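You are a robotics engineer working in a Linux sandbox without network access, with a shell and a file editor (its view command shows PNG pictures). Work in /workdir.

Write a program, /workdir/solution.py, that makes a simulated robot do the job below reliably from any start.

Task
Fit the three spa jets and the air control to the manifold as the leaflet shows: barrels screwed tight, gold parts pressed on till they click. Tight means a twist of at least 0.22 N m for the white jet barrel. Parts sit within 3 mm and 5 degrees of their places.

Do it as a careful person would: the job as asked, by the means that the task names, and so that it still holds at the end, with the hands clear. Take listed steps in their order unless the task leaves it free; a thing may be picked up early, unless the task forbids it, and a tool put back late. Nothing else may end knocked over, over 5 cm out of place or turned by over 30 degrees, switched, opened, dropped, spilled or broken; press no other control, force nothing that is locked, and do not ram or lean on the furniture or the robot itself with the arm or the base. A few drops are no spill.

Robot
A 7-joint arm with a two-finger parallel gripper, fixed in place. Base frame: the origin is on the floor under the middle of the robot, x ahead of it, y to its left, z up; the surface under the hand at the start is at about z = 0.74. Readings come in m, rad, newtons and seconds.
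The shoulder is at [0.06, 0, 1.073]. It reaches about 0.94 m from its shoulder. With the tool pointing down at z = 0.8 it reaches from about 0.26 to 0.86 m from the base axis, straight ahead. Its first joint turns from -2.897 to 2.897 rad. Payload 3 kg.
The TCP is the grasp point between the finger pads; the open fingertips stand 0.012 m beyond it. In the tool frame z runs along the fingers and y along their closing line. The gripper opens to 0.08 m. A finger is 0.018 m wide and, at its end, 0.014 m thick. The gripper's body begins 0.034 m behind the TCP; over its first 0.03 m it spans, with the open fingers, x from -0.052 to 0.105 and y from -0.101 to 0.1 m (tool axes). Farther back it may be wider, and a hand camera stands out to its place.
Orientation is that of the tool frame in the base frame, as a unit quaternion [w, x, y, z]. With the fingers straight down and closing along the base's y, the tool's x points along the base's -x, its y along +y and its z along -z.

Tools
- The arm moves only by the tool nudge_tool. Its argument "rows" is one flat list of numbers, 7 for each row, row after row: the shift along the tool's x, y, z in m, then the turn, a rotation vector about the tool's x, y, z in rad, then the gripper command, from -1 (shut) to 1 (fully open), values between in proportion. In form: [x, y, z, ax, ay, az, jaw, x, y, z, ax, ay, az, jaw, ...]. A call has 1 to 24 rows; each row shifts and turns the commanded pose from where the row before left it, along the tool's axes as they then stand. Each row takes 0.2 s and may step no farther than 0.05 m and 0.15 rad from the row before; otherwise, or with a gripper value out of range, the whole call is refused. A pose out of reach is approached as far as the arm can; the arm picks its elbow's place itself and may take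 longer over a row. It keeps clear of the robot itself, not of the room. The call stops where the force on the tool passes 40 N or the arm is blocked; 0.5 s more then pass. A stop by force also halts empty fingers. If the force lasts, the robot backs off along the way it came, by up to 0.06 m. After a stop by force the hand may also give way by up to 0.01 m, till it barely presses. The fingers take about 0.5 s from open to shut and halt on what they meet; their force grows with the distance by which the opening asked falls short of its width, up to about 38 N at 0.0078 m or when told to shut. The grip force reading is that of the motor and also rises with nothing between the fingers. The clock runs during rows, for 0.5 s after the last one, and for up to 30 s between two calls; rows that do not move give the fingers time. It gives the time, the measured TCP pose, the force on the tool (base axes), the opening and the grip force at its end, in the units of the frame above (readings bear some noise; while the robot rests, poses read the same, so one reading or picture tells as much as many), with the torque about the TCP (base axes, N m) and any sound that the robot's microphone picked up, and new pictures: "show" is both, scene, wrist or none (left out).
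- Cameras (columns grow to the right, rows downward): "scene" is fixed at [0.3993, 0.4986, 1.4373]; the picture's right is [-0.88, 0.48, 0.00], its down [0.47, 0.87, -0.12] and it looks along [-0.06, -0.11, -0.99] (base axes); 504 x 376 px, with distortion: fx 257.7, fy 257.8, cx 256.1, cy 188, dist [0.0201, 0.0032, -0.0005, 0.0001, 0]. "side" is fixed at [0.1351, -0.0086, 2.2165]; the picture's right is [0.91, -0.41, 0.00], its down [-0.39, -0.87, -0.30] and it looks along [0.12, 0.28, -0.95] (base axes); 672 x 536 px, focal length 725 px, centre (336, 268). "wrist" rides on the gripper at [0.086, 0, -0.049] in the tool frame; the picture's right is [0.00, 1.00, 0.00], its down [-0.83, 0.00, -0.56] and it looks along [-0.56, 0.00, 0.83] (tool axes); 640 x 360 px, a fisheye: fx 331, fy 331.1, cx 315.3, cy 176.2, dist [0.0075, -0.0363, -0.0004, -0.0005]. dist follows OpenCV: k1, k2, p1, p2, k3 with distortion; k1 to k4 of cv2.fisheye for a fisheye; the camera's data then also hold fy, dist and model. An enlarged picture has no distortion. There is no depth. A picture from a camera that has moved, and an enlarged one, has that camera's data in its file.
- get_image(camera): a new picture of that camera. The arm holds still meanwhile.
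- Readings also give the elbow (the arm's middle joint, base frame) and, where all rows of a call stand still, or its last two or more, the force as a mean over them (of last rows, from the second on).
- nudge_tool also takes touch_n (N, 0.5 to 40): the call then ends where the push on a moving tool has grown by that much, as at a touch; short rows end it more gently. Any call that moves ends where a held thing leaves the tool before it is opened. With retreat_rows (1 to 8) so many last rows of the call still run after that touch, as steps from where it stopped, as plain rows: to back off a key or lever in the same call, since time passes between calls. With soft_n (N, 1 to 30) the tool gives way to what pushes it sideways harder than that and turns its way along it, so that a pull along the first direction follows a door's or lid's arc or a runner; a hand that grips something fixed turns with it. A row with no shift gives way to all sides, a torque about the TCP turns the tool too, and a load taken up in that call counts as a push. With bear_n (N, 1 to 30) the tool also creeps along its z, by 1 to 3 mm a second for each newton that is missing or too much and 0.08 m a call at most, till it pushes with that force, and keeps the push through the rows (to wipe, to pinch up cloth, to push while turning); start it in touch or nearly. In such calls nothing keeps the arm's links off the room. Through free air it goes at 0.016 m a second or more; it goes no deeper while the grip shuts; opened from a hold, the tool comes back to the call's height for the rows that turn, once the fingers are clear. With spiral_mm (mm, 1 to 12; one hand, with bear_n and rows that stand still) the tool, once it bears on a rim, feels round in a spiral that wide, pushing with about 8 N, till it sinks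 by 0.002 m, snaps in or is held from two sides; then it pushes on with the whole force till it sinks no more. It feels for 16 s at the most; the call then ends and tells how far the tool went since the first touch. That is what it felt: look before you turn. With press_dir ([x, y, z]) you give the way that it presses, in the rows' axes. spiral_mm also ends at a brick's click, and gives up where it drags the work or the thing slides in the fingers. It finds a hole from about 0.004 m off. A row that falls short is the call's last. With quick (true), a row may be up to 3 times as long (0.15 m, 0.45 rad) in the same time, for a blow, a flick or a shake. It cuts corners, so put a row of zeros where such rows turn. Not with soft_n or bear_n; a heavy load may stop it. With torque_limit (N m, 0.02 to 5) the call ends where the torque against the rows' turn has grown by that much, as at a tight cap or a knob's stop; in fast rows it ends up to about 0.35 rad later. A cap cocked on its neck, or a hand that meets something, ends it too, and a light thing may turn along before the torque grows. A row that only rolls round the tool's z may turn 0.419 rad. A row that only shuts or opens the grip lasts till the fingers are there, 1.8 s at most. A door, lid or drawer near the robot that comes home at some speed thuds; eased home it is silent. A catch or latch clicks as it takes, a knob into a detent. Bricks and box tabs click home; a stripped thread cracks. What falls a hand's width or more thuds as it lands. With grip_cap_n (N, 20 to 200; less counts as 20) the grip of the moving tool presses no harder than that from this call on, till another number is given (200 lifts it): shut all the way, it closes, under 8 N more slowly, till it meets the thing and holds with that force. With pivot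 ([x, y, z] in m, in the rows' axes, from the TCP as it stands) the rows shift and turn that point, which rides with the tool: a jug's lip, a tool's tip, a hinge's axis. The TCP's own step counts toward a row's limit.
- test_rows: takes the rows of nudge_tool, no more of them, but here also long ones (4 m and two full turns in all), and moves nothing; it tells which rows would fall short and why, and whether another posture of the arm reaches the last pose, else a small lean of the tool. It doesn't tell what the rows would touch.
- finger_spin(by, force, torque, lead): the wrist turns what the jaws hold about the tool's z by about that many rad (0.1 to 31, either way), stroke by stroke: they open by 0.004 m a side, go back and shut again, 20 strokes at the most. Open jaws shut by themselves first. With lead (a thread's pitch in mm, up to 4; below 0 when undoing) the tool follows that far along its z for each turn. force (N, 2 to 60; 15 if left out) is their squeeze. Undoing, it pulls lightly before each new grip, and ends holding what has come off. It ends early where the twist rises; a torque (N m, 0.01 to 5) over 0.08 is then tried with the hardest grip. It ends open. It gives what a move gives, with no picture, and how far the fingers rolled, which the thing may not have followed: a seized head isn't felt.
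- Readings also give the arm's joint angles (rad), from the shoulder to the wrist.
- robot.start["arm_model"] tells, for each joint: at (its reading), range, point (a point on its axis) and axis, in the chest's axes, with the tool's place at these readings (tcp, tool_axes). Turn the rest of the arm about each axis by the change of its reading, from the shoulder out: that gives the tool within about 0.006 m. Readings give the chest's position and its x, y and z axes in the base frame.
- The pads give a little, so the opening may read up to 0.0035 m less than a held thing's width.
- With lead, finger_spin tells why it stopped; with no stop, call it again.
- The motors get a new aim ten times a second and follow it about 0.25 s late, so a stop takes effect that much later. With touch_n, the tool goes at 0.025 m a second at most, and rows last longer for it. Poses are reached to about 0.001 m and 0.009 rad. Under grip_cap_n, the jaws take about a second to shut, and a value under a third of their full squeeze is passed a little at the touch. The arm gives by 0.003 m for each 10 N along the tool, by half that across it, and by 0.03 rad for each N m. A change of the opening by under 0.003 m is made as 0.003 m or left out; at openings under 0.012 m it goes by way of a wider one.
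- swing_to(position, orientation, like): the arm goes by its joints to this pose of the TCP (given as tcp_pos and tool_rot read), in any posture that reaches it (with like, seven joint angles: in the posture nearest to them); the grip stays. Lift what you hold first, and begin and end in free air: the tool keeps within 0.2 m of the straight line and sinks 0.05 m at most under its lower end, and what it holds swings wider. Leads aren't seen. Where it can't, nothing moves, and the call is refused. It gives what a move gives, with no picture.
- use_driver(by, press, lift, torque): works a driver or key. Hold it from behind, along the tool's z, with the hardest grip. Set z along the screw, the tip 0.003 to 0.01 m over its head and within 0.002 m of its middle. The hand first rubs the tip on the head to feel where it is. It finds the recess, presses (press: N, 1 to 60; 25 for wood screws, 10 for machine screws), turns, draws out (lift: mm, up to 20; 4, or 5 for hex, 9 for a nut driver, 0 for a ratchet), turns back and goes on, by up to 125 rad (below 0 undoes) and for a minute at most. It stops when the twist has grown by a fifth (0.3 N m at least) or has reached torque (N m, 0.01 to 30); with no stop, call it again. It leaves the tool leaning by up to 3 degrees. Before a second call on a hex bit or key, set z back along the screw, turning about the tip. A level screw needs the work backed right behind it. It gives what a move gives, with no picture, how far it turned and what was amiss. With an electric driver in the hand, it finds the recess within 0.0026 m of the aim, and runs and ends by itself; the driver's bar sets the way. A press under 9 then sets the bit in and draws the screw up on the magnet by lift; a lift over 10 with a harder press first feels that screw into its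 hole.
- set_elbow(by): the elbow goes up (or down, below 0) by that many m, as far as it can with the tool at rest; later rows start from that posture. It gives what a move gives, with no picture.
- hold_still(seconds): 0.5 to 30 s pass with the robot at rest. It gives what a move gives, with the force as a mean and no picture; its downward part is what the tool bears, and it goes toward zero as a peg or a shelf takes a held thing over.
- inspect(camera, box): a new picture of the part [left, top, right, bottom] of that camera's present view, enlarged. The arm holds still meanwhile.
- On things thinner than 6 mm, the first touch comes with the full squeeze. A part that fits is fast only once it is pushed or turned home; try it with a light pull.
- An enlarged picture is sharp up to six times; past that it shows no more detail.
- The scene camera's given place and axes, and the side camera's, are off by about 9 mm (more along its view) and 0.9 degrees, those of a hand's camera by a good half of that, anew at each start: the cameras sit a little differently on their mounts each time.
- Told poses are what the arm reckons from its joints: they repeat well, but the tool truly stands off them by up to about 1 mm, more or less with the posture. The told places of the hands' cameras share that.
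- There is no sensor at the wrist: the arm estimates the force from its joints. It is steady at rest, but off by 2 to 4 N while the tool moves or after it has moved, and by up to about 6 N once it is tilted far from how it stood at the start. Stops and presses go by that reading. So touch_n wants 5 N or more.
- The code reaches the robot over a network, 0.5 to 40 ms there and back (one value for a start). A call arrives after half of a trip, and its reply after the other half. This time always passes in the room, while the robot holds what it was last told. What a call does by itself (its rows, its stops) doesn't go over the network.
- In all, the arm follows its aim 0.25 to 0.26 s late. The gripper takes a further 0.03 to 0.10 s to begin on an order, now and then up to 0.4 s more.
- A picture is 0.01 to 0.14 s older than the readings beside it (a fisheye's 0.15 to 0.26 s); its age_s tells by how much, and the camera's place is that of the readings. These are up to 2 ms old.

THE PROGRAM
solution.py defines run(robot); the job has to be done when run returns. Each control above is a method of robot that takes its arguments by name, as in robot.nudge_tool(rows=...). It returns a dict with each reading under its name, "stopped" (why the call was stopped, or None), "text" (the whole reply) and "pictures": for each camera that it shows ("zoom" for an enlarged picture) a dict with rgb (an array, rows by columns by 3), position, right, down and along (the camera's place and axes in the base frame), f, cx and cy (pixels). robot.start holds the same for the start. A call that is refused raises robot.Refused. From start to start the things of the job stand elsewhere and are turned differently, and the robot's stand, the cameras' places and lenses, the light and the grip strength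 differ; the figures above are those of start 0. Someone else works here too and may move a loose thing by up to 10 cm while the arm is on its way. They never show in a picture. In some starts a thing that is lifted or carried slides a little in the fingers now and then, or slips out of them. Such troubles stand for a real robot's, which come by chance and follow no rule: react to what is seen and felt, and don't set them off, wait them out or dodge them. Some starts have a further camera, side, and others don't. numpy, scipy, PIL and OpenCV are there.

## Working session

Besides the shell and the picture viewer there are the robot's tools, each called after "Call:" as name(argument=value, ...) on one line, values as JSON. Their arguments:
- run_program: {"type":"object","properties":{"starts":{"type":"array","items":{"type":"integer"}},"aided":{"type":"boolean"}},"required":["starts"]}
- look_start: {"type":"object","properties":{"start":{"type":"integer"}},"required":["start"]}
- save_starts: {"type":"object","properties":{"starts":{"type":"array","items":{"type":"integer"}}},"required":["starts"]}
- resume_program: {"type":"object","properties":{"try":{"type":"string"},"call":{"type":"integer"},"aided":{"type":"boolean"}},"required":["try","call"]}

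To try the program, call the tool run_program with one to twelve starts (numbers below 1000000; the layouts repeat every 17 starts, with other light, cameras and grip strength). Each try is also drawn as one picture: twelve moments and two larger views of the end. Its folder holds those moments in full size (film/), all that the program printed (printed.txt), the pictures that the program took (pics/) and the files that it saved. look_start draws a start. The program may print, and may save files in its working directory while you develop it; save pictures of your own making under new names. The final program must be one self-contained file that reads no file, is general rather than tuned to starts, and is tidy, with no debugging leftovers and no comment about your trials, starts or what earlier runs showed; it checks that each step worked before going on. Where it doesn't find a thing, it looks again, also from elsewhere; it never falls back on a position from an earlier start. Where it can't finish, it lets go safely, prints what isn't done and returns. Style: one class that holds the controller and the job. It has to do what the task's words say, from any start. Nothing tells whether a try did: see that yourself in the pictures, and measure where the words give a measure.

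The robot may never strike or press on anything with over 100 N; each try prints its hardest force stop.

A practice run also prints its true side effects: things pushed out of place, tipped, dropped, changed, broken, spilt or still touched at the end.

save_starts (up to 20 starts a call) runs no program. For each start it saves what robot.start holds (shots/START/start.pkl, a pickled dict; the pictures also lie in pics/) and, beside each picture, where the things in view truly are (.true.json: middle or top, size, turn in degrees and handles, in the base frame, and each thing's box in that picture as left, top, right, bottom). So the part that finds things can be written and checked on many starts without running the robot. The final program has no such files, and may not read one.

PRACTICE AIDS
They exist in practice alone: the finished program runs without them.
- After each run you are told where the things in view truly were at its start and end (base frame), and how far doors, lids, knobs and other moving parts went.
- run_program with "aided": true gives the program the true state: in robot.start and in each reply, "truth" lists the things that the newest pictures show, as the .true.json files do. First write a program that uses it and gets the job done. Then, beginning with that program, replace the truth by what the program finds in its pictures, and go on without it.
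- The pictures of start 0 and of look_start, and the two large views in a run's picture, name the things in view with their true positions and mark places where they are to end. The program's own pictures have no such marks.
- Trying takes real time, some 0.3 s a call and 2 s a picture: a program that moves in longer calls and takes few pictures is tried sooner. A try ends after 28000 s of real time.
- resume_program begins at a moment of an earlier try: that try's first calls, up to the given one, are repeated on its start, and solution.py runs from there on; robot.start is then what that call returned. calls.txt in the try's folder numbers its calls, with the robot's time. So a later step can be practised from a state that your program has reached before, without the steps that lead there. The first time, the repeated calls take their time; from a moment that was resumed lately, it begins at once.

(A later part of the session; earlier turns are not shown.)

```bash
cd /workdir; sed -n 520,1075p dev/sol.py
```

```text
        """Which points lie in the picture and clear of the fingers."""
        pixels = self.project(picture, points)
        inside = ((pixels > border) & (pixels < np.array(picture.rgb.shape[1::-1]) - border)).all(-1)
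        return inside & ((picture.tcp is None) | (pixels[..., 1] < picture.centre[1] + VIEW_LIMIT * picture.f))

    @staticmethod
    def sample(image, pixels):
        pixels = pixels.astype(np.float32)
        return cv2.remap(image, pixels[..., 0], pixels[..., 1], cv2.INTER_LINEAR,
                         borderMode=cv2.BORDER_REPLICATE)

    @staticmethod
    def develop(shot, tcp=None):
        """A picture with its camera, its hues and its edge strengths by direction."""
        rgb = shot["rgb"].astype(np.float32)
        soft = cv2.GaussianBlur(np.sqrt(rgb + 8), (0, 0), 1.0)
        grain = max(0.06, 2 * np.median(np.linalg.norm(np.gradient(soft, axis=1), axis=2)))
        dy, dx = np.gradient(cv2.resize(soft, None, fx=0.5, fy=0.5, interpolation=cv2.INTER_AREA), axis=(0, 1))
        full = np.sqrt((dx ** 2 + dy ** 2).sum(2)) + 1e-6
        ridges = [np.minimum(full / (4 * grain), 1)
                  * (np.linalg.norm(dx * np.cos(a) + dy * np.sin(a), axis=2) / full) ** 8
                  for a in np.arange(8) * np.pi / 8]
        red, green, blue = np.log(soft ** 2).transpose(2, 0, 1)
        axes = Rotation.from_matrix(np.array([shot["right"], shot["down"], shot["along"]]).T)
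        return Record(rgb=rgb, soft=soft, grain=grain, ridges=np.array(ridges, np.float32),
                      hues=np.dstack([red - green, blue - green, green]), tcp=tcp,
                      eye=np.array(shot["position"]), axes=axes.as_matrix(), f=shot["f"],
                      centre=np.array([shot["cx"], shot["cy"]]))

    def shoot(self, point=None, half_size=None):
        """An enlarged wrist picture of what lies round a point, or of the whole view."""
        pixel, half = self.lens.centre - [0, 33], 240
        if point is not None:
            ray = self.unit((point - self.pose[:3]) @ self.rot @ self.lens.axes - self.mount[:3])
            pixel = self.lens.centre + self.lens.f * np.arccos(ray[2]) * self.unit(ray[:2])
            distance = np.linalg.norm((point - self.pose[:3]) @ self.rot @ self.lens.axes - self.mount[:3])
            half = self.lens.f * np.arctan2(half_size, distance)
        pixel = np.clip(pixel, 8, np.array(self.lens.size) - 8)
        half = np.minimum(half, np.minimum(pixel, self.lens.size - pixel))
        reply = self.robot.inspect(camera="wrist", box=[int(v) for v in (*pixel - half, *pixel + half)])
        return self.develop(reply["pictures"]["zoom"], self.pose[:3].copy())

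    def view_pose(self, point, yaw, pitch, rise, distance):
        """The pose from which the point shows so far above the camera's axis, at this distance."""
        axes = self.orient(yaw, pitch) @ self.lens.axes
        eye = point - distance * (axes @ [0, -np.sin(rise), np.cos(rise)])
        return np.r_[eye - axes @ self.mount[:3], yaw, pitch]

    def eye(self, pose):
        return pose[:3] + self.orient(*pose[3:]) @ self.lens.axes @ self.mount[:3]

    def screening(self, point, pose, blocks):
        """How much the blocks crowd the camera's sight of a point from this pose: 0 if not, 1 and more if they hide it."""
        blocks = blocks[~self.beneath(point, blocks)]
        line = point + np.linspace(0, 1, 70)[:, None] * (self.eye(pose) - point)
        level = (line[:, 2:] < blocks[:, 6]) & (line[:, 2:] > blocks[:, 7])
        room = np.where(level, self.gaps(line, blocks), 1).min(initial=0.02)
        return 1 - room / 0.02 + 3 * (room <= 0)

    @staticmethod
    def cheapest(options, penalty):
        """Of options (cost, choice), the choice whose cost and penalty add up to the least."""
        best, least = None, np.inf
        for cost, choice in sorted(options, key=lambda option: option[0]):
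            if cost >= least:
                break
            total = cost + penalty(choice)
            if total < least:
                best, least = choice, total
        return best

    def go_look(self, point, yaw, pitch=0.0, distance=0.2, like=UP, unlike=None):
        """Moves to a clear view of the point, with the hand turned and the camera placed about as asked."""
        options = []
        for turn, tilt, rise, more in product(np.arange(-6, 7) * np.pi / 6, (pitch, 0, 0.3, 0.6, -0.3),
                                              (0.38, 0.2, 0.0, -0.12), (0, 0.05)):
            pose = self.view_pose(point, yaw + turn, tilt, rise, distance + more)
            if self.handy(pose):
                sight = self.unit(self.eye(pose) - point)
                cost = np.arccos(sight @ like) + 0.6 * abs(turn) + 1.5 * abs(tilt - pitch) + 2 * more
                if unlike is None or sight @ unlike < np.cos(0.45):
                    options.append((cost, pose))
        blocks = self.obstacles()

        def penalty(pose):
            roomy = self.clearance(pose, self.opening, blocks) > 0.025
            return 0.8 * self.screening(point, pose, blocks) if roomy else np.inf

        pose = self.cheapest(options, penalty)
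        if pose is None:
            raise Setback("there is no view of the place")
        self.travel(pose)

    # ---------------------------------------------------------------- matching shapes to edges

    def outline(self, shape, eye):
        """Points and tangents of the edges that show to an eye given in the part's own frame."""
        r, z = shape.section.T
        dr, dz = (np.roll(shape.section, -1, 0) - shape.section).T
        away, bearing = np.hypot(*eye[:2]) + 1e-6, np.arctan2(eye[1], eye[0])
        turn = np.linspace(0, 2 * np.pi, 90, endpoint=False)
        facing = dz[:, None] * (away * np.cos(turn - bearing) - r[:, None]) > (dr * (eye[2] - z))[:, None]
        before = np.roll(facing, 1, 0)
        i, j = np.nonzero(np.where(shape.crease[:, None], facing | before, facing != before) & (r[:, None] > 0))
        c, s = np.cos(turn[j]), np.sin(turn[j])
        points, tangents = [np.c_[r[i] * c, r[i] * s, z[i]]], [np.c_[-s, c, 0 * c]]
        for i in np.nonzero(dz > 0.5 * MM)[0]:
            grazing = (r[i] + dr[i] / dz[i] * (eye[2] - z[i])) / away
            if abs(grazing) < 1:
                count = int(np.hypot(dr[i], dz[i]) / MM) + 1
                share = (np.arange(count)[:, None] + 0.5) / count
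                for sign in (-1, 1):
                    outward = self.level(bearing + sign * np.arccos(grazing))
                    side = dr[i] * outward + dz[i] * UP
                    points.append(r[i] * outward + z[i] * UP + share * side)
                    tangents.append(np.tile(self.unit(side), (count, 1)))
        points, tangents = np.vstack(points), np.vstack(tangents)
        march = points[:, None] + self.unit(eye - points)[:, None] * np.arange(0.5, 60, 0.6)[:, None] * MM
        shown = ~self.within(shape.solid, march).any(1)
        return points[shown], tangents[shown]

    def edges(self, picture, shape, foot, axis):
        """A part's expected edges: their offsets from its foot, their pixels and their normals."""
        frame = self.frame(axis)
        points, tangents = self.outline(shape, frame @ (self.camera(picture)[0] - foot))
        points, tangents = points @ frame, tangents @ frame
        pixels = self.project(picture, foot + points)
        along = self.unit(self.project(picture, foot + points + 1e-4 * tangents) - pixels)
        return points, pixels, along[:, ::-1] * [1, -1]

    def snap(self, picture, pixels, normals, reach):
        """The way along each normal to the nearest clear edge, and how much to trust it."""
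        steps = np.arange(-reach - 1.5, reach + 1.6, 0.5)
        strip = self.sample(picture.soft, pixels[:, None] + normals[:, None] * steps[:, None])
        slope = np.linalg.norm(strip[:, 2:] - strip[:, :-2], axis=-1)
        left, mid, right, steps = slope[:, :-2], slope[:, 1:-1], slope[:, 2:], steps[2:-2]
        peaks = np.where((mid >= left) & (mid > right), np.sqrt(mid) * np.exp(-(steps / reach) ** 2), 0)
        best = np.arange(len(pixels)), peaks.argmax(1)
        left, mid, right = left[best], mid[best], right[best]
        way = steps[best[1]] + 0.25 * np.clip((left - right) / np.minimum(left - 2 * mid + right, -1e-9), -2, 2)
        usable = (peaks[best] > 0) & (pixels.min(1) > 3) & (pixels.max(1) < len(picture.soft) - 4)
        return way, np.clip(mid / picture.grain - 1, 0, 1) * usable

    @staticmethod
    def best_shift(picture, pixels, normals, reach):
        """The shift in pixels that lays these edges best onto the picture's, and its score."""
        reach, size = int(reach / 2) + 1, picture.ridges.shape[1]
        ridges = np.pad(picture.ridges, ((0, 0), (2 * reach,) * 2, (2 * reach,) * 2))
        bins = np.round(np.arctan2(normals[:, 1], normals[:, 0]) / np.pi * 8).astype(int) % 8
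        total = np.zeros((2 * reach + 1,) * 2, np.float32)
        for (u, v), direction in zip(np.round((pixels - 0.5) / 2).astype(int) + reach, bins):
            if min(u, v) >= 0 and max(u, v) < size + 2 * reach:
                total += ridges[direction, v:v + 2 * reach + 1, u:u + 2 * reach + 1]
        row, column = np.unravel_index(total.argmax(), total.shape)
        return 2.0 * (np.array([column, row]) - reach), total.max() / len(pixels)

    def unhidden(self, picture, points):
        """Which points the manifold and its fitted parts don't hide from the camera."""
        toward = self.unit(self.camera(picture)[0] - points)
        march = points[:, None] + toward[:, None] * np.arange(2, 70, 2.5)[:, None] * MM
        return ~self.in_manifold(march.reshape(-1, 3)).reshape(len(points), -1).any(1)

    def can_rest(self, thing):
        """Whether a loose part could lie as it seems to: neither sunk into something nor afloat."""
        skin, centre = self.skin(thing.shape, thing.foot, thing.axis), self.middle(thing)
        lowest, plate = skin[:, 2].min(), self.ports[0, 2]
        perched = self.beneath(centre, np.array(self.stack_blocks())).any()
        borne = perched or -0.004 < lowest - self.table < 0.03 or abs(lowest - plate) < 0.005
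        return borne and self.in_manifold(skin).mean() < 0.1

    def refine(self, pictures, shape, foot, axis, slack, basis):
        """Moves a part onto the pictures' edges; slack is its play along and about the basis."""
        pivot = foot + axis * shape.height / 2
        spread = np.r_[slack, np.full(2 * len(pictures) - 2, 0.5 * MM)]
        scales = [self.scale(picture, pivot) for picture in pictures]

        def state(x):
            x = x * spread
            drifts = np.r_[0, 0, x[6:]].reshape(-1, 2) * np.array(scales)[:, None]
            return Rotation.from_rotvec(basis @ x[3:6]).as_matrix(), pivot + basis @ x[:3], drifts

        def misses(x):
            turn, centre, drifts = state(x)
            return np.concatenate([
                ((self.project(picture, centre + points @ turn.T) + drift - goals) * normals).sum(1)
                / max(1.0, 0.3 * MM * scale)
                for picture, scale, drift, (points, goals, normals) in zip(pictures, scales, drifts, links)])

        x = np.zeros(len(spread))
        for reach in (1.4, 0.8, 0.5):
            turn, centre, drifts = state(x)
            now = centre + turn @ (foot - pivot)
            links, trust, shown = [], [], []
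            for picture, scale, drift in zip(pictures, scales, drifts):
                points, pixels, normals = self.edges(picture, shape, now, turn @ axis)
                way, weight = self.snap(picture, pixels + drift, normals, max(2.0, reach * MM * scale))
                links.append(((points + now - centre) @ turn, pixels + drift + normals * way[:, None], normals))
                trust.append(weight)
                shown.append(self.unhidden(picture, now + points) if slack == LOOSE else np.ones(len(points)))
            shown = np.concatenate(shown)
            trust = np.concatenate(trust) * shown
            x = least_squares(lambda x: np.r_[x, 0.5 * trust * np.arcsinh(2 * misses(x))], x, max_nfev=6).x
        turn, centre, _ = state(x)
        thing = Record(shape=shape, foot=centre + turn @ (foot - pivot), axis=turn @ axis,
                       support=np.mean(trust * (np.abs(misses(x)) < 1)) / max(shown.mean(), 0.75))
        thing.support *= slack != LOOSE or self.can_rest(thing)
        return thing

    def match(self, pictures, guesses, search, slack, basis=np.eye(3), keep=1):
        """The best supported part among guesses (shape, foot, axis, normal of its plane of drift)."""
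        ranked = []
        for shape, foot, axis, normal in guesses:
            centre = foot + axis * shape.height / 2
            planes, offsets, total = [0.01 * normal], [0.0], 0.0
            for picture in pictures:
                eye, axes = self.camera(picture)
                _, pixels, normals = self.edges(picture, shape, foot, axis)
                shift, score = self.best_shift(picture, pixels, normals, search * self.scale(picture, centre))
                ray = axes @ np.r_[(self.project(picture, centre) + shift - picture.centre) / picture.f, 1]
                across = self.frame(self.unit(ray))[:2]
                planes, offsets, total = planes + list(across), offsets + list(across @ (eye - centre)), total + score
            moved = np.linalg.lstsq(planes, offsets, rcond=None)[0]
            ranked.append((total - 30 * np.linalg.norm(planes @ moved - offsets), shape, foot + moved, axis))
        ranked.sort(key=lambda entry: -entry[0])
        fits = [self.refine(pictures, *entry[1:], slack, basis) for entry in ranked[:keep]]
        return max(fits, key=lambda fit: fit.support)

    # ---------------------------------------------------------------- finding things

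    def ground(self, middle, half, cell, height):
        """A square grid of points at this height, rows along y."""
        ticks = np.arange(-half, half, cell)
        return np.stack(np.broadcast_arrays(middle[0] + ticks[None], middle[1] + ticks[:, None], height), -1)

    def best_place(self, grid, layers, headings, rate):
        """The place and heading that rate best; rate reads the layers by offsets along and ahead."""
        cell, size = grid[0, 1, 0] - grid[0, 0, 0], len(grid)
        pad = int(0.25 / cell)
        layers = [np.pad(layer, pad, mode="edge") for layer in layers]
        best = -np.inf, None, None
        for heading in headings:
            def read(layer, alongs, aheads, heading=heading):
                offsets = [along * self.level(heading) + ahead * self.level(heading + np.pi / 2)
                           for along, ahead in product(alongs, aheads)]
                corners = np.round(np.array(offsets)[:, :2] / cell).astype(int) + pad
                return np.array([layers[layer][j:j + size, i:i + size] for i, j in corners])
            rating = rate(read)
            place = np.unravel_index(rating.argmax(), rating.shape)
            if rating[place] > best[0]:
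< truncated lines 250-306 >
...(np.concatenate(misses(x)) / sharp)],
                              x, x_scale=MM, max_nfev=10).x
            self.mount, self.ports, _ = state(x)
        self.table = self.ports[0, 2] - PLATE_HEIGHT
        row = self.ports[3] - self.ports[0]
        self.heading = self.wrap(np.arctan2(row[1], row[0]), self.heading)
        support = np.median([np.mean(weight * (np.abs(miss) < 1)) for weight, miss in zip(trust, misses(x))])
        spacing = np.linalg.norm(np.diff(self.ports, axis=0), axis=1)
        return support > 0.5 and np.ptp(spacing) < 2 * MM

    def hues_at(self, picture, alongs, aheads, height):
        points = np.array([[self.manifold_point(along, ahead, height) for along in alongs] for ahead in aheads])
        return self.sample(picture.hues, self.project(picture, points))[self.in_view(picture, points)]

    def learn_hues(self, picture):
        """Takes the hues of the bare table and of white from the manifold's surroundings."""
        beside = self.hues_at(picture, np.linspace(-0.25, 0.25, 50), (-0.11, -0.08, 0.08, 0.11), 0)
        plate = self.hues_at(picture, (-PORT_PITCH, 0, PORT_PITCH), np.linspace(-0.03, 0.03, 9), PLATE_HEIGHT)
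        self.table_hue, self.white_hue = np.median(beside, 0), np.median(plate, 0)

    def labels_behind(self, picture):
        """Whether the ports' labels face away from the robot, which puts AIR at the other end."""
        alongs = np.add.outer((np.arange(4) - 1.5) * PORT_PITCH, np.linspace(-0.012, 0.012, 13)).ravel()
        ahead, behind = (self.hues_at(picture, alongs, side * np.linspace(0.032, 0.04, 5), PLATE_HEIGHT)[:, 2]
                         for side in (1, -1))
        return behind.std() > 2 * ahead.std()

    def map_table(self, pictures):
        """Finds the table's outline and the foot of the leaflet; tells whether the leaflet showed."""
        grid = self.ground(self.manifold_point(0), 0.76, 4 * MM, self.table)
        bare = np.zeros(grid.shape[:2], np.float32)
        seen = np.zeros(grid.shape[:2], bool)
        for picture in pictures:
            hues = self.sample(cv2.GaussianBlur(picture.hues, (0, 0), 1), self.project(picture, grid))
            shown = self.in_view(picture, grid)
            bare[shown & (np.linalg.norm((hues - self.table_hue)[..., :2], axis=-1) < 0.085)] = 1
            seen |= shown
        solid = cv2.morphologyEx(bare.astype(np.uint8), cv2.MORPH_OPEN, np.ones((7, 7), np.uint8))
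        _, labels, stats, _ = cv2.connectedComponentsWithStats(solid)
        top = grid[labels == 1 + stats[1:, cv2.CC_STAT_AREA].argmax()]
        self.table_edge = cv2.convexHull(top[:, :2].astype(np.float32))
        front = np.linspace(-0.2, 0.2, 15)

        def rate(read):
            edge = read(0, front, (0.005, 0.015)).mean(0) + read(1, front, (-0.005, -0.03)).mean(0)
            ends = (read(0, (-LEAFLET_HALF - 0.008, LEAFLET_HALF + 0.008), (-0.008, -0.016)).mean(0)
                    + read(1, (-LEAFLET_HALF + 0.006, LEAFLET_HALF - 0.006), (-0.008, -0.016)).mean(0))
            return edge + 0.5 * ends - 2 + 0.5 * read(2, (-0.2, 0.2), (-0.12,)).min(0)

        inside = np.zeros(grid.shape[:2], np.float32)
        cv2.fillConvexPoly(inside, np.round((self.table_edge - grid[0, 0, :2]) / (4 * MM)).astype(np.int32), 1)
        layers = [cv2.GaussianBlur(layer, (0, 0), 0.8) for layer in (bare, seen * (1 - bare) * inside, inside)]
        rating, foot, heading = self.best_place(grid, layers, self.heading + np.radians(np.arange(-45, 46)), rate)
        if rating > 0.5:
            self.leaflet = foot, heading
        return rating > 0.5

    def inside_table(self, point):
        """How far inside the table's edge the point lies."""
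        return cv2.pointPolygonTest(self.table_edge, (float(point[0]), float(point[1])), True)

    def shade(self, grid, eye, blocks, margin):
        """The cells of a level grid that these blocks, grown by the margin, hide from the eye."""
        mask = np.zeros(grid.shape[:2], np.uint8)
        cell, height = grid[0, 1, 0] - grid[0, 0, 0], grid[0, 0, 2]
        for x, y, heading, length, width, rounding, top, bottom in blocks:
            corners = []
            for angle in (np.arange(12) + 0.5) * np.pi / 6:
                c, s = np.cos(angle), np.sin(angle)
                along, ahead = np.sign(c) * length + c * (rounding + margin), np.sign(s) * width + s * (rounding + margin)
                corner = [x, y, 0] + along * self.level(heading) + ahead * self.level(heading + np.pi / 2)
                for z in (bottom, min(top, eye[2] - 0.02)):
                    corners.append((eye + (corner - eye) * (eye[2] - height) / (eye[2] - z) - grid[0, 0])[:2] / cell)
            cv2.fillConvexPoly(mask, cv2.convexHull(np.round(corners).astype(np.int32)), 1)
        return mask > 0

    @staticmethod
    def disc(cells):
        return cv2.getStructuringElement(cv2.MORPH_ELLIPSE, (2 * int(cells) + 1,) * 2)

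    def tints(self, hues):
        """Which of these hues are of which colour."""
        red, blue, light = np.moveaxis(hues - self.white_hue, -1, 0)
        return {"blue": (blue > 0.25) & (red < -0.15), "red": (red > 0.55) & (blue > -0.3),
                "gold": (blue < -0.5) & (red < -0.45 * blue), "black": light < -0.9}

    def blobs(self, picture):
        """Patches of the parts' colours, seen from above, and the cells that were seen well."""
        eye, cell, plate = self.camera(picture)[0], 1.5 * MM, self.ports[0, 2]
        drop = eye[2] - self.table - 0.02
        grid = self.ground(eye, 1.1 * drop, cell, self.table + 0.02)
        blur = max(0.5, 0.4 * cell * picture.f / drop)
        hues = self.sample(cv2.GaussianBlur(picture.hues, (0, 0), blur), self.project(picture, grid))
        red, blue, light = (hues - self.white_hue).transpose(2, 0, 1)

        def grown(mask, by):
            return cv2.dilate(mask.astype(np.uint8), self.disc(by / cell)) > 0

        on_table = np.zeros(grid.shape[:2], np.uint8)
        edge = eye[:2] + (self.table_edge - eye[:2]) * drop / (drop + 0.02)
        cv2.fillConvexPoly(on_table, np.round((edge - grid[0, 0, :2]) / cell).astype(np.int32), 1)
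        shown = self.in_view(picture, grid)
        usable = (shown & (on_table > 0) & ~self.shade(grid, eye, self.leaflet_blocks(), 0.008)
                  & ~self.shade(grid, eye, self.stack_blocks(), 0.005))
        manifold = self.shade(grid, eye, self.manifold_blocks(), 0.005)
        clean = (*self.manifold_point(0, -0.006)[:2], self.heading, PLATE_HALF[0] - 0.008, 0.032, 0, plate, plate)
        on_plate = self.shade(grid, eye, [clean], 0)
        masks = self.tints(hues)
        brown = (red > 0.12) & (blue < -0.12) & ~masks["red"] & ~grown(masks["gold"], 0.004)
        turn = np.arange(16) * np.pi / 8
        ring = [np.sort([np.roll(light, np.round(radius / cell * np.array([np.sin(a), np.cos(a)])).astype(int), (0, 1))
                         for a in turn], 0) for radius in (0.009, 0.019, 0.028)]
        darkness = np.minimum(ring[0][8], ring[2][8]) - ring[1][12]
        masks["black"] = grown((darkness > 0.3) & (ring[1][12] < -0.9), 0.006)
        taken = grown(masks["blue"] | masks["red"] | masks["gold"] | brown, 0.007) | grown(masks["black"], 0.024)
        contrast = cv2.morphologyEx(light, cv2.MORPH_GRADIENT, self.disc(2))
        foreign = np.linalg.norm((hues - self.table_hue)[..., :2], axis=-1) > 0.075
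        masks["pale"] = foreign & (contrast > 0.3) & ~taken & (on_plate | ~manifold) & ~grown(on_table == 0, 0.008)
        masks["brown"] = brown
        whole = ~grown(~shown, 0.003)
        steep = np.linalg.norm(grid[..., :2] - eye[:2], axis=-1) < 0.9 * drop
        found = []
        for colour, mask in masks.items():
            mask = cv2.morphologyEx((mask & usable).astype(np.uint8), cv2.MORPH_CLOSE, self.disc(4))
            for contour in cv2.findContours(mask, cv2.RETR_EXTERNAL, cv2.CHAIN_APPROX_NONE)[0]:
                (u, v), sides, angle = cv2.minAreaRect(contour)
                place = int(round(v)), int(round(u))
                if (cv2.contourArea(contour) * cell ** 2 > 50e-6 and steep[place]
                        and whole[contour[:, 0, 1], contour[:, 0, 0]].all()):
                    found.append(Record(colour=colour, point=grid[place], length=max(sides) * cell,
                                        breadth=min(sides) * cell, on_plate=on_plate[place],
                                        heading=np.radians(angle + 90 * (sides[0] < sides[1]))))
        clear = ~grown(~(usable & (on_plate | ~manifold)), 0.02) & ~grown(~shown, 0.045) & steep
        return found, grid, clear

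    def find_again(self, thing, picture):
        """A known part as it shows in a new picture, near its place and in the same attitude."""
        return self.match([picture], [(thing.shape, thing.foot, thing.axis, UP)], 0.006, UPRIGHT)

    def note_things(self, picture):
        """Brings the list of loose parts, and the gasket strip's place, up to date with a picture."""
        blobs, grid, clear = self.blobs(picture)
        eye, found = self.camera(picture)[0], []
        for blob in blobs:
            if blob.colour == "brown" and 0.2 < blob.length < 0.25 and blob.breadth < 0.085:
                self.strip = eye + (blob.point - eye) * (eye[2] - self.table - 0.008) / (eye[2] - blob.point[2]), blob.heading
        for blob in blobs:
            shapes = [self.shapes[kind] for kind in PARTS if PARTS[kind][0] == blob.colour]
            if not shapes or blob.length > 0.12:
                continue
            floor = self.ports[0, 2] if blob.on_plate else self.table
            if blob.colour == "black" and self.strip is not None:
                floor += PEG_HEIGHT * (np.linalg.norm((self.pegs() - blob.point)[:, :2], axis=1).min() < 0.025)
            guesses = []
            for shape in shapes:
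                centre = eye + (blob.point - eye) * (eye[2] - floor - shape.height / 2) / (eye[2] - blob.point[2])
                guesses.append((shape, centre - UP * shape.height / 2, UP, UP))
            thing = self.match([picture], guesses, 0.018, UPRIGHT, keep=2)
            thing.sure = thing.support > SURE
            if not thing.sure:
                thing.shape, thing.foot = min(guesses, key=lambda guess: abs(2.1 * guess[0].radius - blob.length))[:2]
            found.append(thing)
        kept = []
        for thing in self.things:
            centre = self.middle(thing)
            spot = eye + (centre - eye) * (eye[2] - grid[0, 0, 2]) / (eye[2] - centre[2])
            column, row = np.round((spot - grid[0, 0])[:2] / (1.5 * MM)).astype(int)
            twins = [new for new in found if np.linalg.norm((self.middle(new) - centre)[:2]) < 0.022]
            in_sight = min(row, column) >= 0 and max(row, column) < len(grid) and clear[row, column]
            if any(new.sure for new in twins):
                continue
            if thing.sure and (not in_sight or self.find_again(thing, picture).support > SURE):
                found = [new for new in found if all(new is not twin for twin in twins)]
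                kept.append(thing)
            elif not twins and not in_sight:
                kept.append(thing)
        for thing in sorted(found, key=lambda new: -new.support):
            if all(np.linalg.norm((self.middle(thing) - self.middle(other))[:2])
                   > max(0.022, other.sure * (other.shape.radius + 0.007)) for other in kept):
                kept.append(thing)
        self.things = kept

    # ---------------------------------------------------------------- the survey

    def overview(self, point, yaw):
        """A wide picture from high over a point of the table."""
        pose = self.within_reach(self.view_pose(np.r_[point[:2], self.table], yaw, 0.36, 0.237, 0.43))
        self.travel(pose)
        return self.shoot()

    def find_manifold(self):
        """Looks where the fixed cameras suggest, then all round; gives a picture of the manifold."""
        places = []
        for name, shot in self.robot.start["pictures"].items():
            if name != "wrist" and self.spot_manifold(self.develop(shot)) > 0.15:
                places.append((self.manifold_point(0.04), self.heading))
        for azimuth in (0.6, 0.0, -0.6, 1.2, -1.2, 0.3, -0.3, 0.9, -0.9):
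            places.append((SHOULDER + 0.52 * self.level(azimuth), azimuth + np.pi / 2))
        for point, yaw in places:
            picture = self.overview(point, yaw)
            rating = self.spot_manifold(picture)
            if rating > 0.15 and np.linalg.norm((self.manifold_point(0.04) - point)[:2]) > 0.05:
                picture = self.overview(self.manifold_point(0.04), self.heading)
                rating = self.spot_manifold(picture)
            if rating > 0.5:
                return picture
        raise Unfinished("the manifold wasn't found")

    def measure_ports(self, overview):
        """Calibrates the camera on the ports; each port ends placed as seen in the fitting posture."""
        views = [(along, 0, 0, 0.25, 0.15) for along in (np.arange(4) - 1.5) * PORT_PITCH]
        views += [(0.041, 0, -0.45, 0, 0.2), (0.041, -3.0, 0, 0.25, 0.15), (-0.041, -3.0, 0.55, 0.05, 0.19)]
        pictures = []
        for along, turn, pitch, rise, distance in views:
            point = self.manifold_point(along, 0, PLATE_HEIGHT + 0.013)
            for share in (1, 0.7, 0.4, 0):
                pose = self.view_pose(point, self.heading + turn, share * pitch, rise, distance)
                if len(pictures) < 4 or self.handy(pose) and self.clearance(pose, self.opening, self.obstacles()) > 0.03:
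                    self.travel(pose)
                    pictures.append(self.shoot(point, 0.48 * distance))
                    break
        if not self.calibrate([overview] + pictures):
            raise Setback("the ports didn't show clearly")
        for port, picture in zip(self.ports, pictures):
            port[:2] = self.refine([picture], self.shapes["port"], port, UP, UPRIGHT, np.eye(3)).foot[:2]
        return pictures[:4]

    def survey(self):
        self.set_opening(0.0)
        for _ in range(3):
            try:
                pictures = [self.find_manifold()]
                pictures += [self.overview(self.manifold_point(along), self.heading) for along in (0.38, -0.3)]
                self.learn_hues(pictures[0])
                self.map_table(pictures)
                close_ups = self.measure_ports(pictures[0])
                break
            except (Setback, self.robot.Refused) as setback:
                print(f"Looking for the manifold again: {setback}.")
        else:
            raise Unfinished("the manifold's ports couldn't be measured")
        self.learn_hues(pictures[0])
        self.map_table(pictures)
        if self.labels_behind(close_ups[1]):
            self.ports = self.ports[::-1]
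        for picture in pictures:
            self.note_things(picture)

    # ---------------------------------------------------------------- looking for parts

    def missing(self):
```

```bash
cd /workdir; sed -n 1075,1330p dev/sol.py
```

```text
    def missing(self):
        return [step for step in STEPS if step not in self.fitted]

    def candidates(self, kind):
        colour = self.shapes[kind].colour
        return [thing for thing in self.things
                if thing.shape.kind == kind or not thing.sure and thing.shape.colour == colour]

    def all_seen(self, kind):
        return len(self.candidates(kind)) >= sum(wanted == kind for wanted, _ in self.missing())

    def is_fitted(self, thing):
        """Whether what was seen is one of the parts already in place."""
        rise = (thing.shape.seat + thing.shape.height / 2) * UP
        return any(np.linalg.norm(self.ports[port] + rise - self.middle(thing)) < 0.008
                   for kind, port in self.fitted if kind == thing.shape.kind)

    def forget(self, thing):
        self.things = [other for other in self.things if other is not thing]

    def nearest_first(self, points):
        return sorted(points, key=lambda point: np.linalg.norm((point - self.focus)[:2]))

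    def search(self, kind):
        """Looks the table over anew, then the manifold's sides and ports, till no such part is missed."""
        for place in self.nearest_first(self.manifold_point(along, ahead) for along, ahead in product(
                (0.04, -0.22, 0.3, -0.48, 0.56), (0, 0.14, -0.12))):
            if self.all_seen(kind):
                return
            self.note_things(self.overview(place, self.heading))
        for place in self.nearest_first(self.manifold_point(along, ahead) for along, ahead in product(
                (-0.2, -0.07, 0.07, 0.2), (0.09, -0.09))):
            if self.candidates(kind):
                return
            self.go_look(place, self.heading)
            self.note_things(self.shoot())
        if not self.candidates(kind) and not any(self.look_on_stack(kind, port) for port in range(4)):
            raise Unfinished(f"no {kind} was found")

    def look_on_stack(self, kind, port):
        """Looks for a loose part perched on a port; tells whether there is one."""
        shape = self.shapes[kind]
        centre = self.ports[port] + UP * (self.stack_top(port) + shape.height / 4)
        self.go_look(centre, self.heading)
        thing = self.study(centre, [shape])[0]
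        if thing.support < SURE or self.is_fitted(thing):
            return False
        self.things = [other for other in self.things
                       if np.linalg.norm(self.middle(other) - self.middle(thing)) > 0.02] + [thing]
        return True

    def find_astray(self, kind, port):
        """Looks for a part that slipped or didn't go home; tells whether it sits right on its port."""
        self.focus, self.astray = self.astray, None
        self.upset.add(kind)
        ways = np.linalg.norm((self.ports - self.focus)[:, :2], axis=1)
        if ways[port] < 0.06 and self.shapes[kind].colour != "gold":
            seen = self.see_on_port(kind, port, -np.pi / 2, 0.07)
            if seen.support > SEATED and self.is_home(seen, port, self.play(kind)):
                return True
        over_plate = self.gaps(self.focus[None], np.array(self.manifold_blocks()[:1]))[0, 0] <= 0
        self.go_look(np.r_[self.focus[:2], self.table + PLATE_HEIGHT * over_plate], self.heading, distance=0.26)
        self.note_things(self.shoot())
        for near in np.argsort(ways)[:2]:
            if ways[near] < 0.08 and not self.all_seen(kind):
                self.look_on_stack(kind, near)
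        return False

    def study(self, centre, shapes):
        """Works out from two views what lies round a point, and how; gives it and the last picture."""
        pictures = [self.shoot(centre, 0.055)]
        self.go_look(centre, self.pose[3], unlike=self.unit(self.eye(self.pose) - centre))
        pictures.append(self.shoot(centre, 0.055))
        fits = []
        for leaning in (False, True):
            guesses = []
            for shape in shapes:
                for tilt in np.arange(0.2, 3.1, 0.3) if leaning else self.rest_tilts(shape):
                    for heading in np.arange(24 if 0.03 < tilt < 3.11 else 1) * np.pi / 12:
                        axis = np.cos(tilt) * UP + np.sin(tilt) * self.level(heading)
                        guesses.append((shape, centre - axis * shape.height / 2, axis, UP))
            fits.append(self.match(pictures, guesses, 0.025, LOOSE, keep=6))
            if fits[-1].support > 0.7:
                break
        thing = max(fits, key=lambda fit: fit.support)
        thing.sure = True
        if thing.shape.kind == "gasket" and thing.axis[2] < 0:
            thing.foot, thing.axis = thing.foot + thing.axis * thing.shape.height, -thing.axis
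        if thing.axis[2] > 0.997:
            thing.foot, thing.axis = self.middle(thing) - UP * thing.shape.height / 2, UP
        return thing, pictures[1]

    def examine(self, thing):
        """Looks at a thing from close by; gives it as it stands now, with the picture that shows it."""
        kind, colour, centre = thing.shape.kind, thing.shape.colour, self.middle(thing)
        grasp = self.plan_grasp(thing, self.heading)
        self.go_look(centre, *((self.heading, 0.0) if grasp is None else grasp.pose[3:]))
        picture = self.shoot()
        self.note_things(picture)
        alike = [other for other in self.things
                 if other.shape.colour == colour and np.linalg.norm((self.middle(other) - centre)[:2]) < 0.04]
        if not alike:
            self.note_things(self.overview(centre, self.heading))
            raise Setback(f"the {kind} is no longer where it was")
        found = min(alike, key=lambda other: np.linalg.norm(self.middle(other) - centre))
        if found is thing or not found.sure or found.shape.kind in self.upset:
            kinds = {wanted for wanted, _ in self.missing() if self.shapes[wanted].colour == colour}
            seen, picture = self.study(self.middle(found), [self.shapes[name] for name in sorted(kinds)])
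            self.forget(found)
            if seen.support < 0.42 or self.is_fitted(seen):
                raise Setback(f"what looked like a loose {kind} isn't one")
            self.things.append(seen)
            found = seen
        return found, picture

    # ---------------------------------------------------------------- picking up and setting down

    def on_peg(self, thing):
        return (thing.shape.kind == "gasket" and self.strip is not None
                and np.linalg.norm((self.pegs() - thing.foot) / [0.03, 0.03, 0.007], axis=1).min() < 1)

    def pegs(self):
        """Where the gaskets' feet lie on the strip."""
        middle, heading = self.strip
        return np.r_[middle[:2], self.table + PEG_HEIGHT] + np.outer((-1, 0, 1), PEG_PITCH * self.level(heading))

    @staticmethod
    def upright_pitch(axis):
        """The pitch that stands a held part upright, given its axis in the tool's frame."""
        return np.arctan2(axis[0], -axis[2])

    def grasp_pose(self, thing, yaw, pitch, by_wall):
        """The pose and the width at which the fingers take a thing: by its wall, along its axis or across."""
        shape, (_, across, along) = thing.shape, self.orient(yaw, pitch).T
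        lean = np.arccos(np.clip(-along @ thing.axis, -1, 1))
        if by_wall:
            tip, width = thing.foot - WALL_OFFSET * across, WALL_WIDTH
        elif thing.axis[2] > 0.9:
            tip = thing.foot + thing.axis * (shape.grip - 0.012 + 0.009 * np.sin(lean))
            width = shape.width
        else:
            tip, width = thing.foot + thing.axis * shape.waist + 0.008 * along, 2 * shape.radius
        floor = self.ports[0, 2] if self.middle(thing)[2] > self.ports[0, 2] else self.table
        return self.over(floor, np.r_[tip - 0.012 * along, yaw, pitch]), width

    def grasp_ways(self, thing, near):
        """The ways (yaw, pitch, by its wall) in which a thing might be taken."""
        round_about = near + np.arange(-36, 37) * np.pi / 18
        if thing.axis[2] > 0.995:
            ways = product(round_about, (0, 0.12, -0.12, 0.25, -0.25, 0.38, -0.38, 0.5, -0.5, 0.62, 0.74, 0.86), [False])
            if thing.shape.kind == "gasket" and not self.on_peg(thing):
                return [*ways, *product(round_about, [0.0], [True])]
            return ways
        across = np.arctan2(thing.axis[1], thing.axis[0]) + np.arange(-2, 3) * np.pi
        return product(round_about if thing.axis[2] < -0.995 else across, np.arange(-0.5, 1.01, 0.1), [False])

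    def plan_grasp(self, thing, near):
        """The best clear grasp, with a yaw near the given one if nothing speaks against it."""
        top = thing.foot[2] + self.underside(thing.shape, -thing.axis)
        on_peg, options = self.on_peg(thing), []
        for yaw, pitch, by_wall in self.grasp_ways(thing, near):
            pose, width = self.grasp_pose(thing, yaw, pitch, by_wall)
            rot = self.orient(yaw, pitch)
            above = pose - np.r_[rot[:, 2] * max(top + 0.03 - pose[2], 0.02) / -rot[2, 2], 0, 0]
            if self.reachable(pose) and self.reachable(above):
                needed = self.upright_pitch(thing.axis @ rot)
                left = abs(needed - np.clip(needed, *SETTING_PITCH))
                cost = 0.15 * abs(yaw - near) + 2 * abs(pitch) + 2.5 * min(abs(needed), 0.6) + 6 * left
                cost += abs(np.cos(yaw - self.strip[1])) if on_peg else -3 * by_wall
                if not self.handy(pose):
                    cost += 1 + 4 * abs(np.sin(yaw - self.azimuth(pose)) * pitch)
                for play in (0.016, 0.008):
                    grasp = Record(pose=pose, above=above, width=width, by_wall=by_wall,
                                   opening=min(width + play, 0.021 if by_wall else 0.08))
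                    options.append((cost + 0.3 * (play < 0.01), grasp))
        blocks = self.obstacles(without=thing)
        blocks[self.gaps(thing.foot[None], blocks)[0] <= 0, 6] -= 0.003

        def penalty(grasp):
            room = min(self.clearance(pose, grasp.opening, blocks)
                       for pose in np.linspace(grasp.pose, grasp.above, 3))
            return np.inf if room < 0.0025 else (
                100 * max(0.010 - room, 0) + 0.4 * self.screening(self.middle(thing), grasp.above, blocks))

        return self.cheapest(options, penalty)

    def pick(self, kind, port):
        """Takes a part of this kind so that it can be held upright over the port."""
        def reluctance(thing):
            snags = sum(np.linalg.norm(snag - self.middle(thing)) < 0.02 for snag in self.snags)
            return (np.linalg.norm((self.middle(thing) - self.focus)[:2]) + 0.5 * (thing.shape.kind != kind)
                    + 0.3 * max(snags - 1, 0))

        for _ in range(6):
            self.search(kind)
            thing, picture = self.examine(min(self.candidates(kind), key=reluctance))
            if thing.shape.kind == kind:
                self.snags.append(self.middle(thing))
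                self.grasp(thing, picture)
                if self.fitting_yaw(port) is not None:
                    return
                self.set_down()
        raise Setback(f"no {kind} could be taken upright")

    def grasp(self, thing, picture):
        """Goes to just above a thing, makes sure of its place and takes it."""
        grasp = self.plan_grasp(thing, self.pose[3])
        if grasp is None:
            raise Setback(f"the fingers have no room round the {thing.shape.kind}")
        self.opening = grasp.opening
        self.travel(grasp.above)
        close = self.shoot(self.middle(thing), 0.045)
        seen = self.find_again(thing, close)
        if seen.support > 0.35 and np.linalg.norm(seen.foot - thing.foot) < 0.004:
            thing.foot = self.refine([close, picture], thing.shape, seen.foot, thing.axis, STANDING, np.eye(3)).foot
        elif self.screening(self.middle(thing), self.pose, self.obstacles(without=thing)) < 1:
            raise Setback(f"the {thing.shape.kind} is no longer where it was")
        self.take(thing, grasp)

    def take(self, thing, grasp):
        """Goes down on a thing from just above it and shuts the fingers."""
        shape = thing.shape
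        pose = self.grasp_pose(thing, *grasp.pose[3:], grasp.by_wall)[0]
        above = grasp.above + pose - grasp.pose
        self.move(above, pose, touch_n=12)
        if np.linalg.norm(self.pose[:3] - pose[:3]) > 0.002 or not self.move(pose, speed=0.02):
            self.move(above, speed=0.05)
            raise Setback(f"the fingers met something on their way to the {shape.kind}")
        self.set_opening(WALL_GRIP * grasp.by_wall)
        squashed = shape.kind == "gasket" and not grasp.by_wall
        least = (GASKET_SQUASHED if squashed else grasp.width) - 0.005
        if not (self.gripping() and least < self.width < grasp.width + 0.0015):
            self.set_opening(grasp.opening)
            self.move(above, speed=0.05)
            self.upset.add(shape.kind)
            raise Setback(f"the fingers missed the {shape.kind}")
        self.forget(thing)
        foot = (thing.foot - self.pose[:3]) @ self.rot * [1, 0, 1] + [0, WALL_OFFSET * grasp.by_wall, 0]
        self.held = Record(shape=shape, foot=foot, axis=self.unit(thing.axis @ self.rot * [1, 0, 1]),
                           width=grasp.width, by_wall=grasp.by_wall, squashed=squashed)
        if self.on_peg(thing):
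            self.peel(thing, pose)
        self.ease_out()

    def ease_out(self):
        """Draws the held part sideways, if the plate's edge overhangs it."""
        shape, centre = self.held.shape, self.pose[:3] + self.rot @ self.middle(self.held)
        sides = np.array([self.level(self.heading), self.level(self.heading + np.pi / 2)])
        place = sides @ (centre - self.manifold_point(0))
        lean = np.linalg.norm((self.rot @ self.held.axis)[:2])
        lack = np.add(PLATE_HALF, shape.radius + lean * shape.height / 2 + 0.005) - np.abs(place)
        if centre[2] < self.ports[0, 2] and lack.min() > 0:
            side, lifted = lack.argmin(), self.raised(self.pose, 0.004)
            self.move(lifted, lifted + np.r_[np.copysign(lack[side], place[side]) * sides[side], 0, 0], touch_n=12)

    def peel(self, thing, pose):
```

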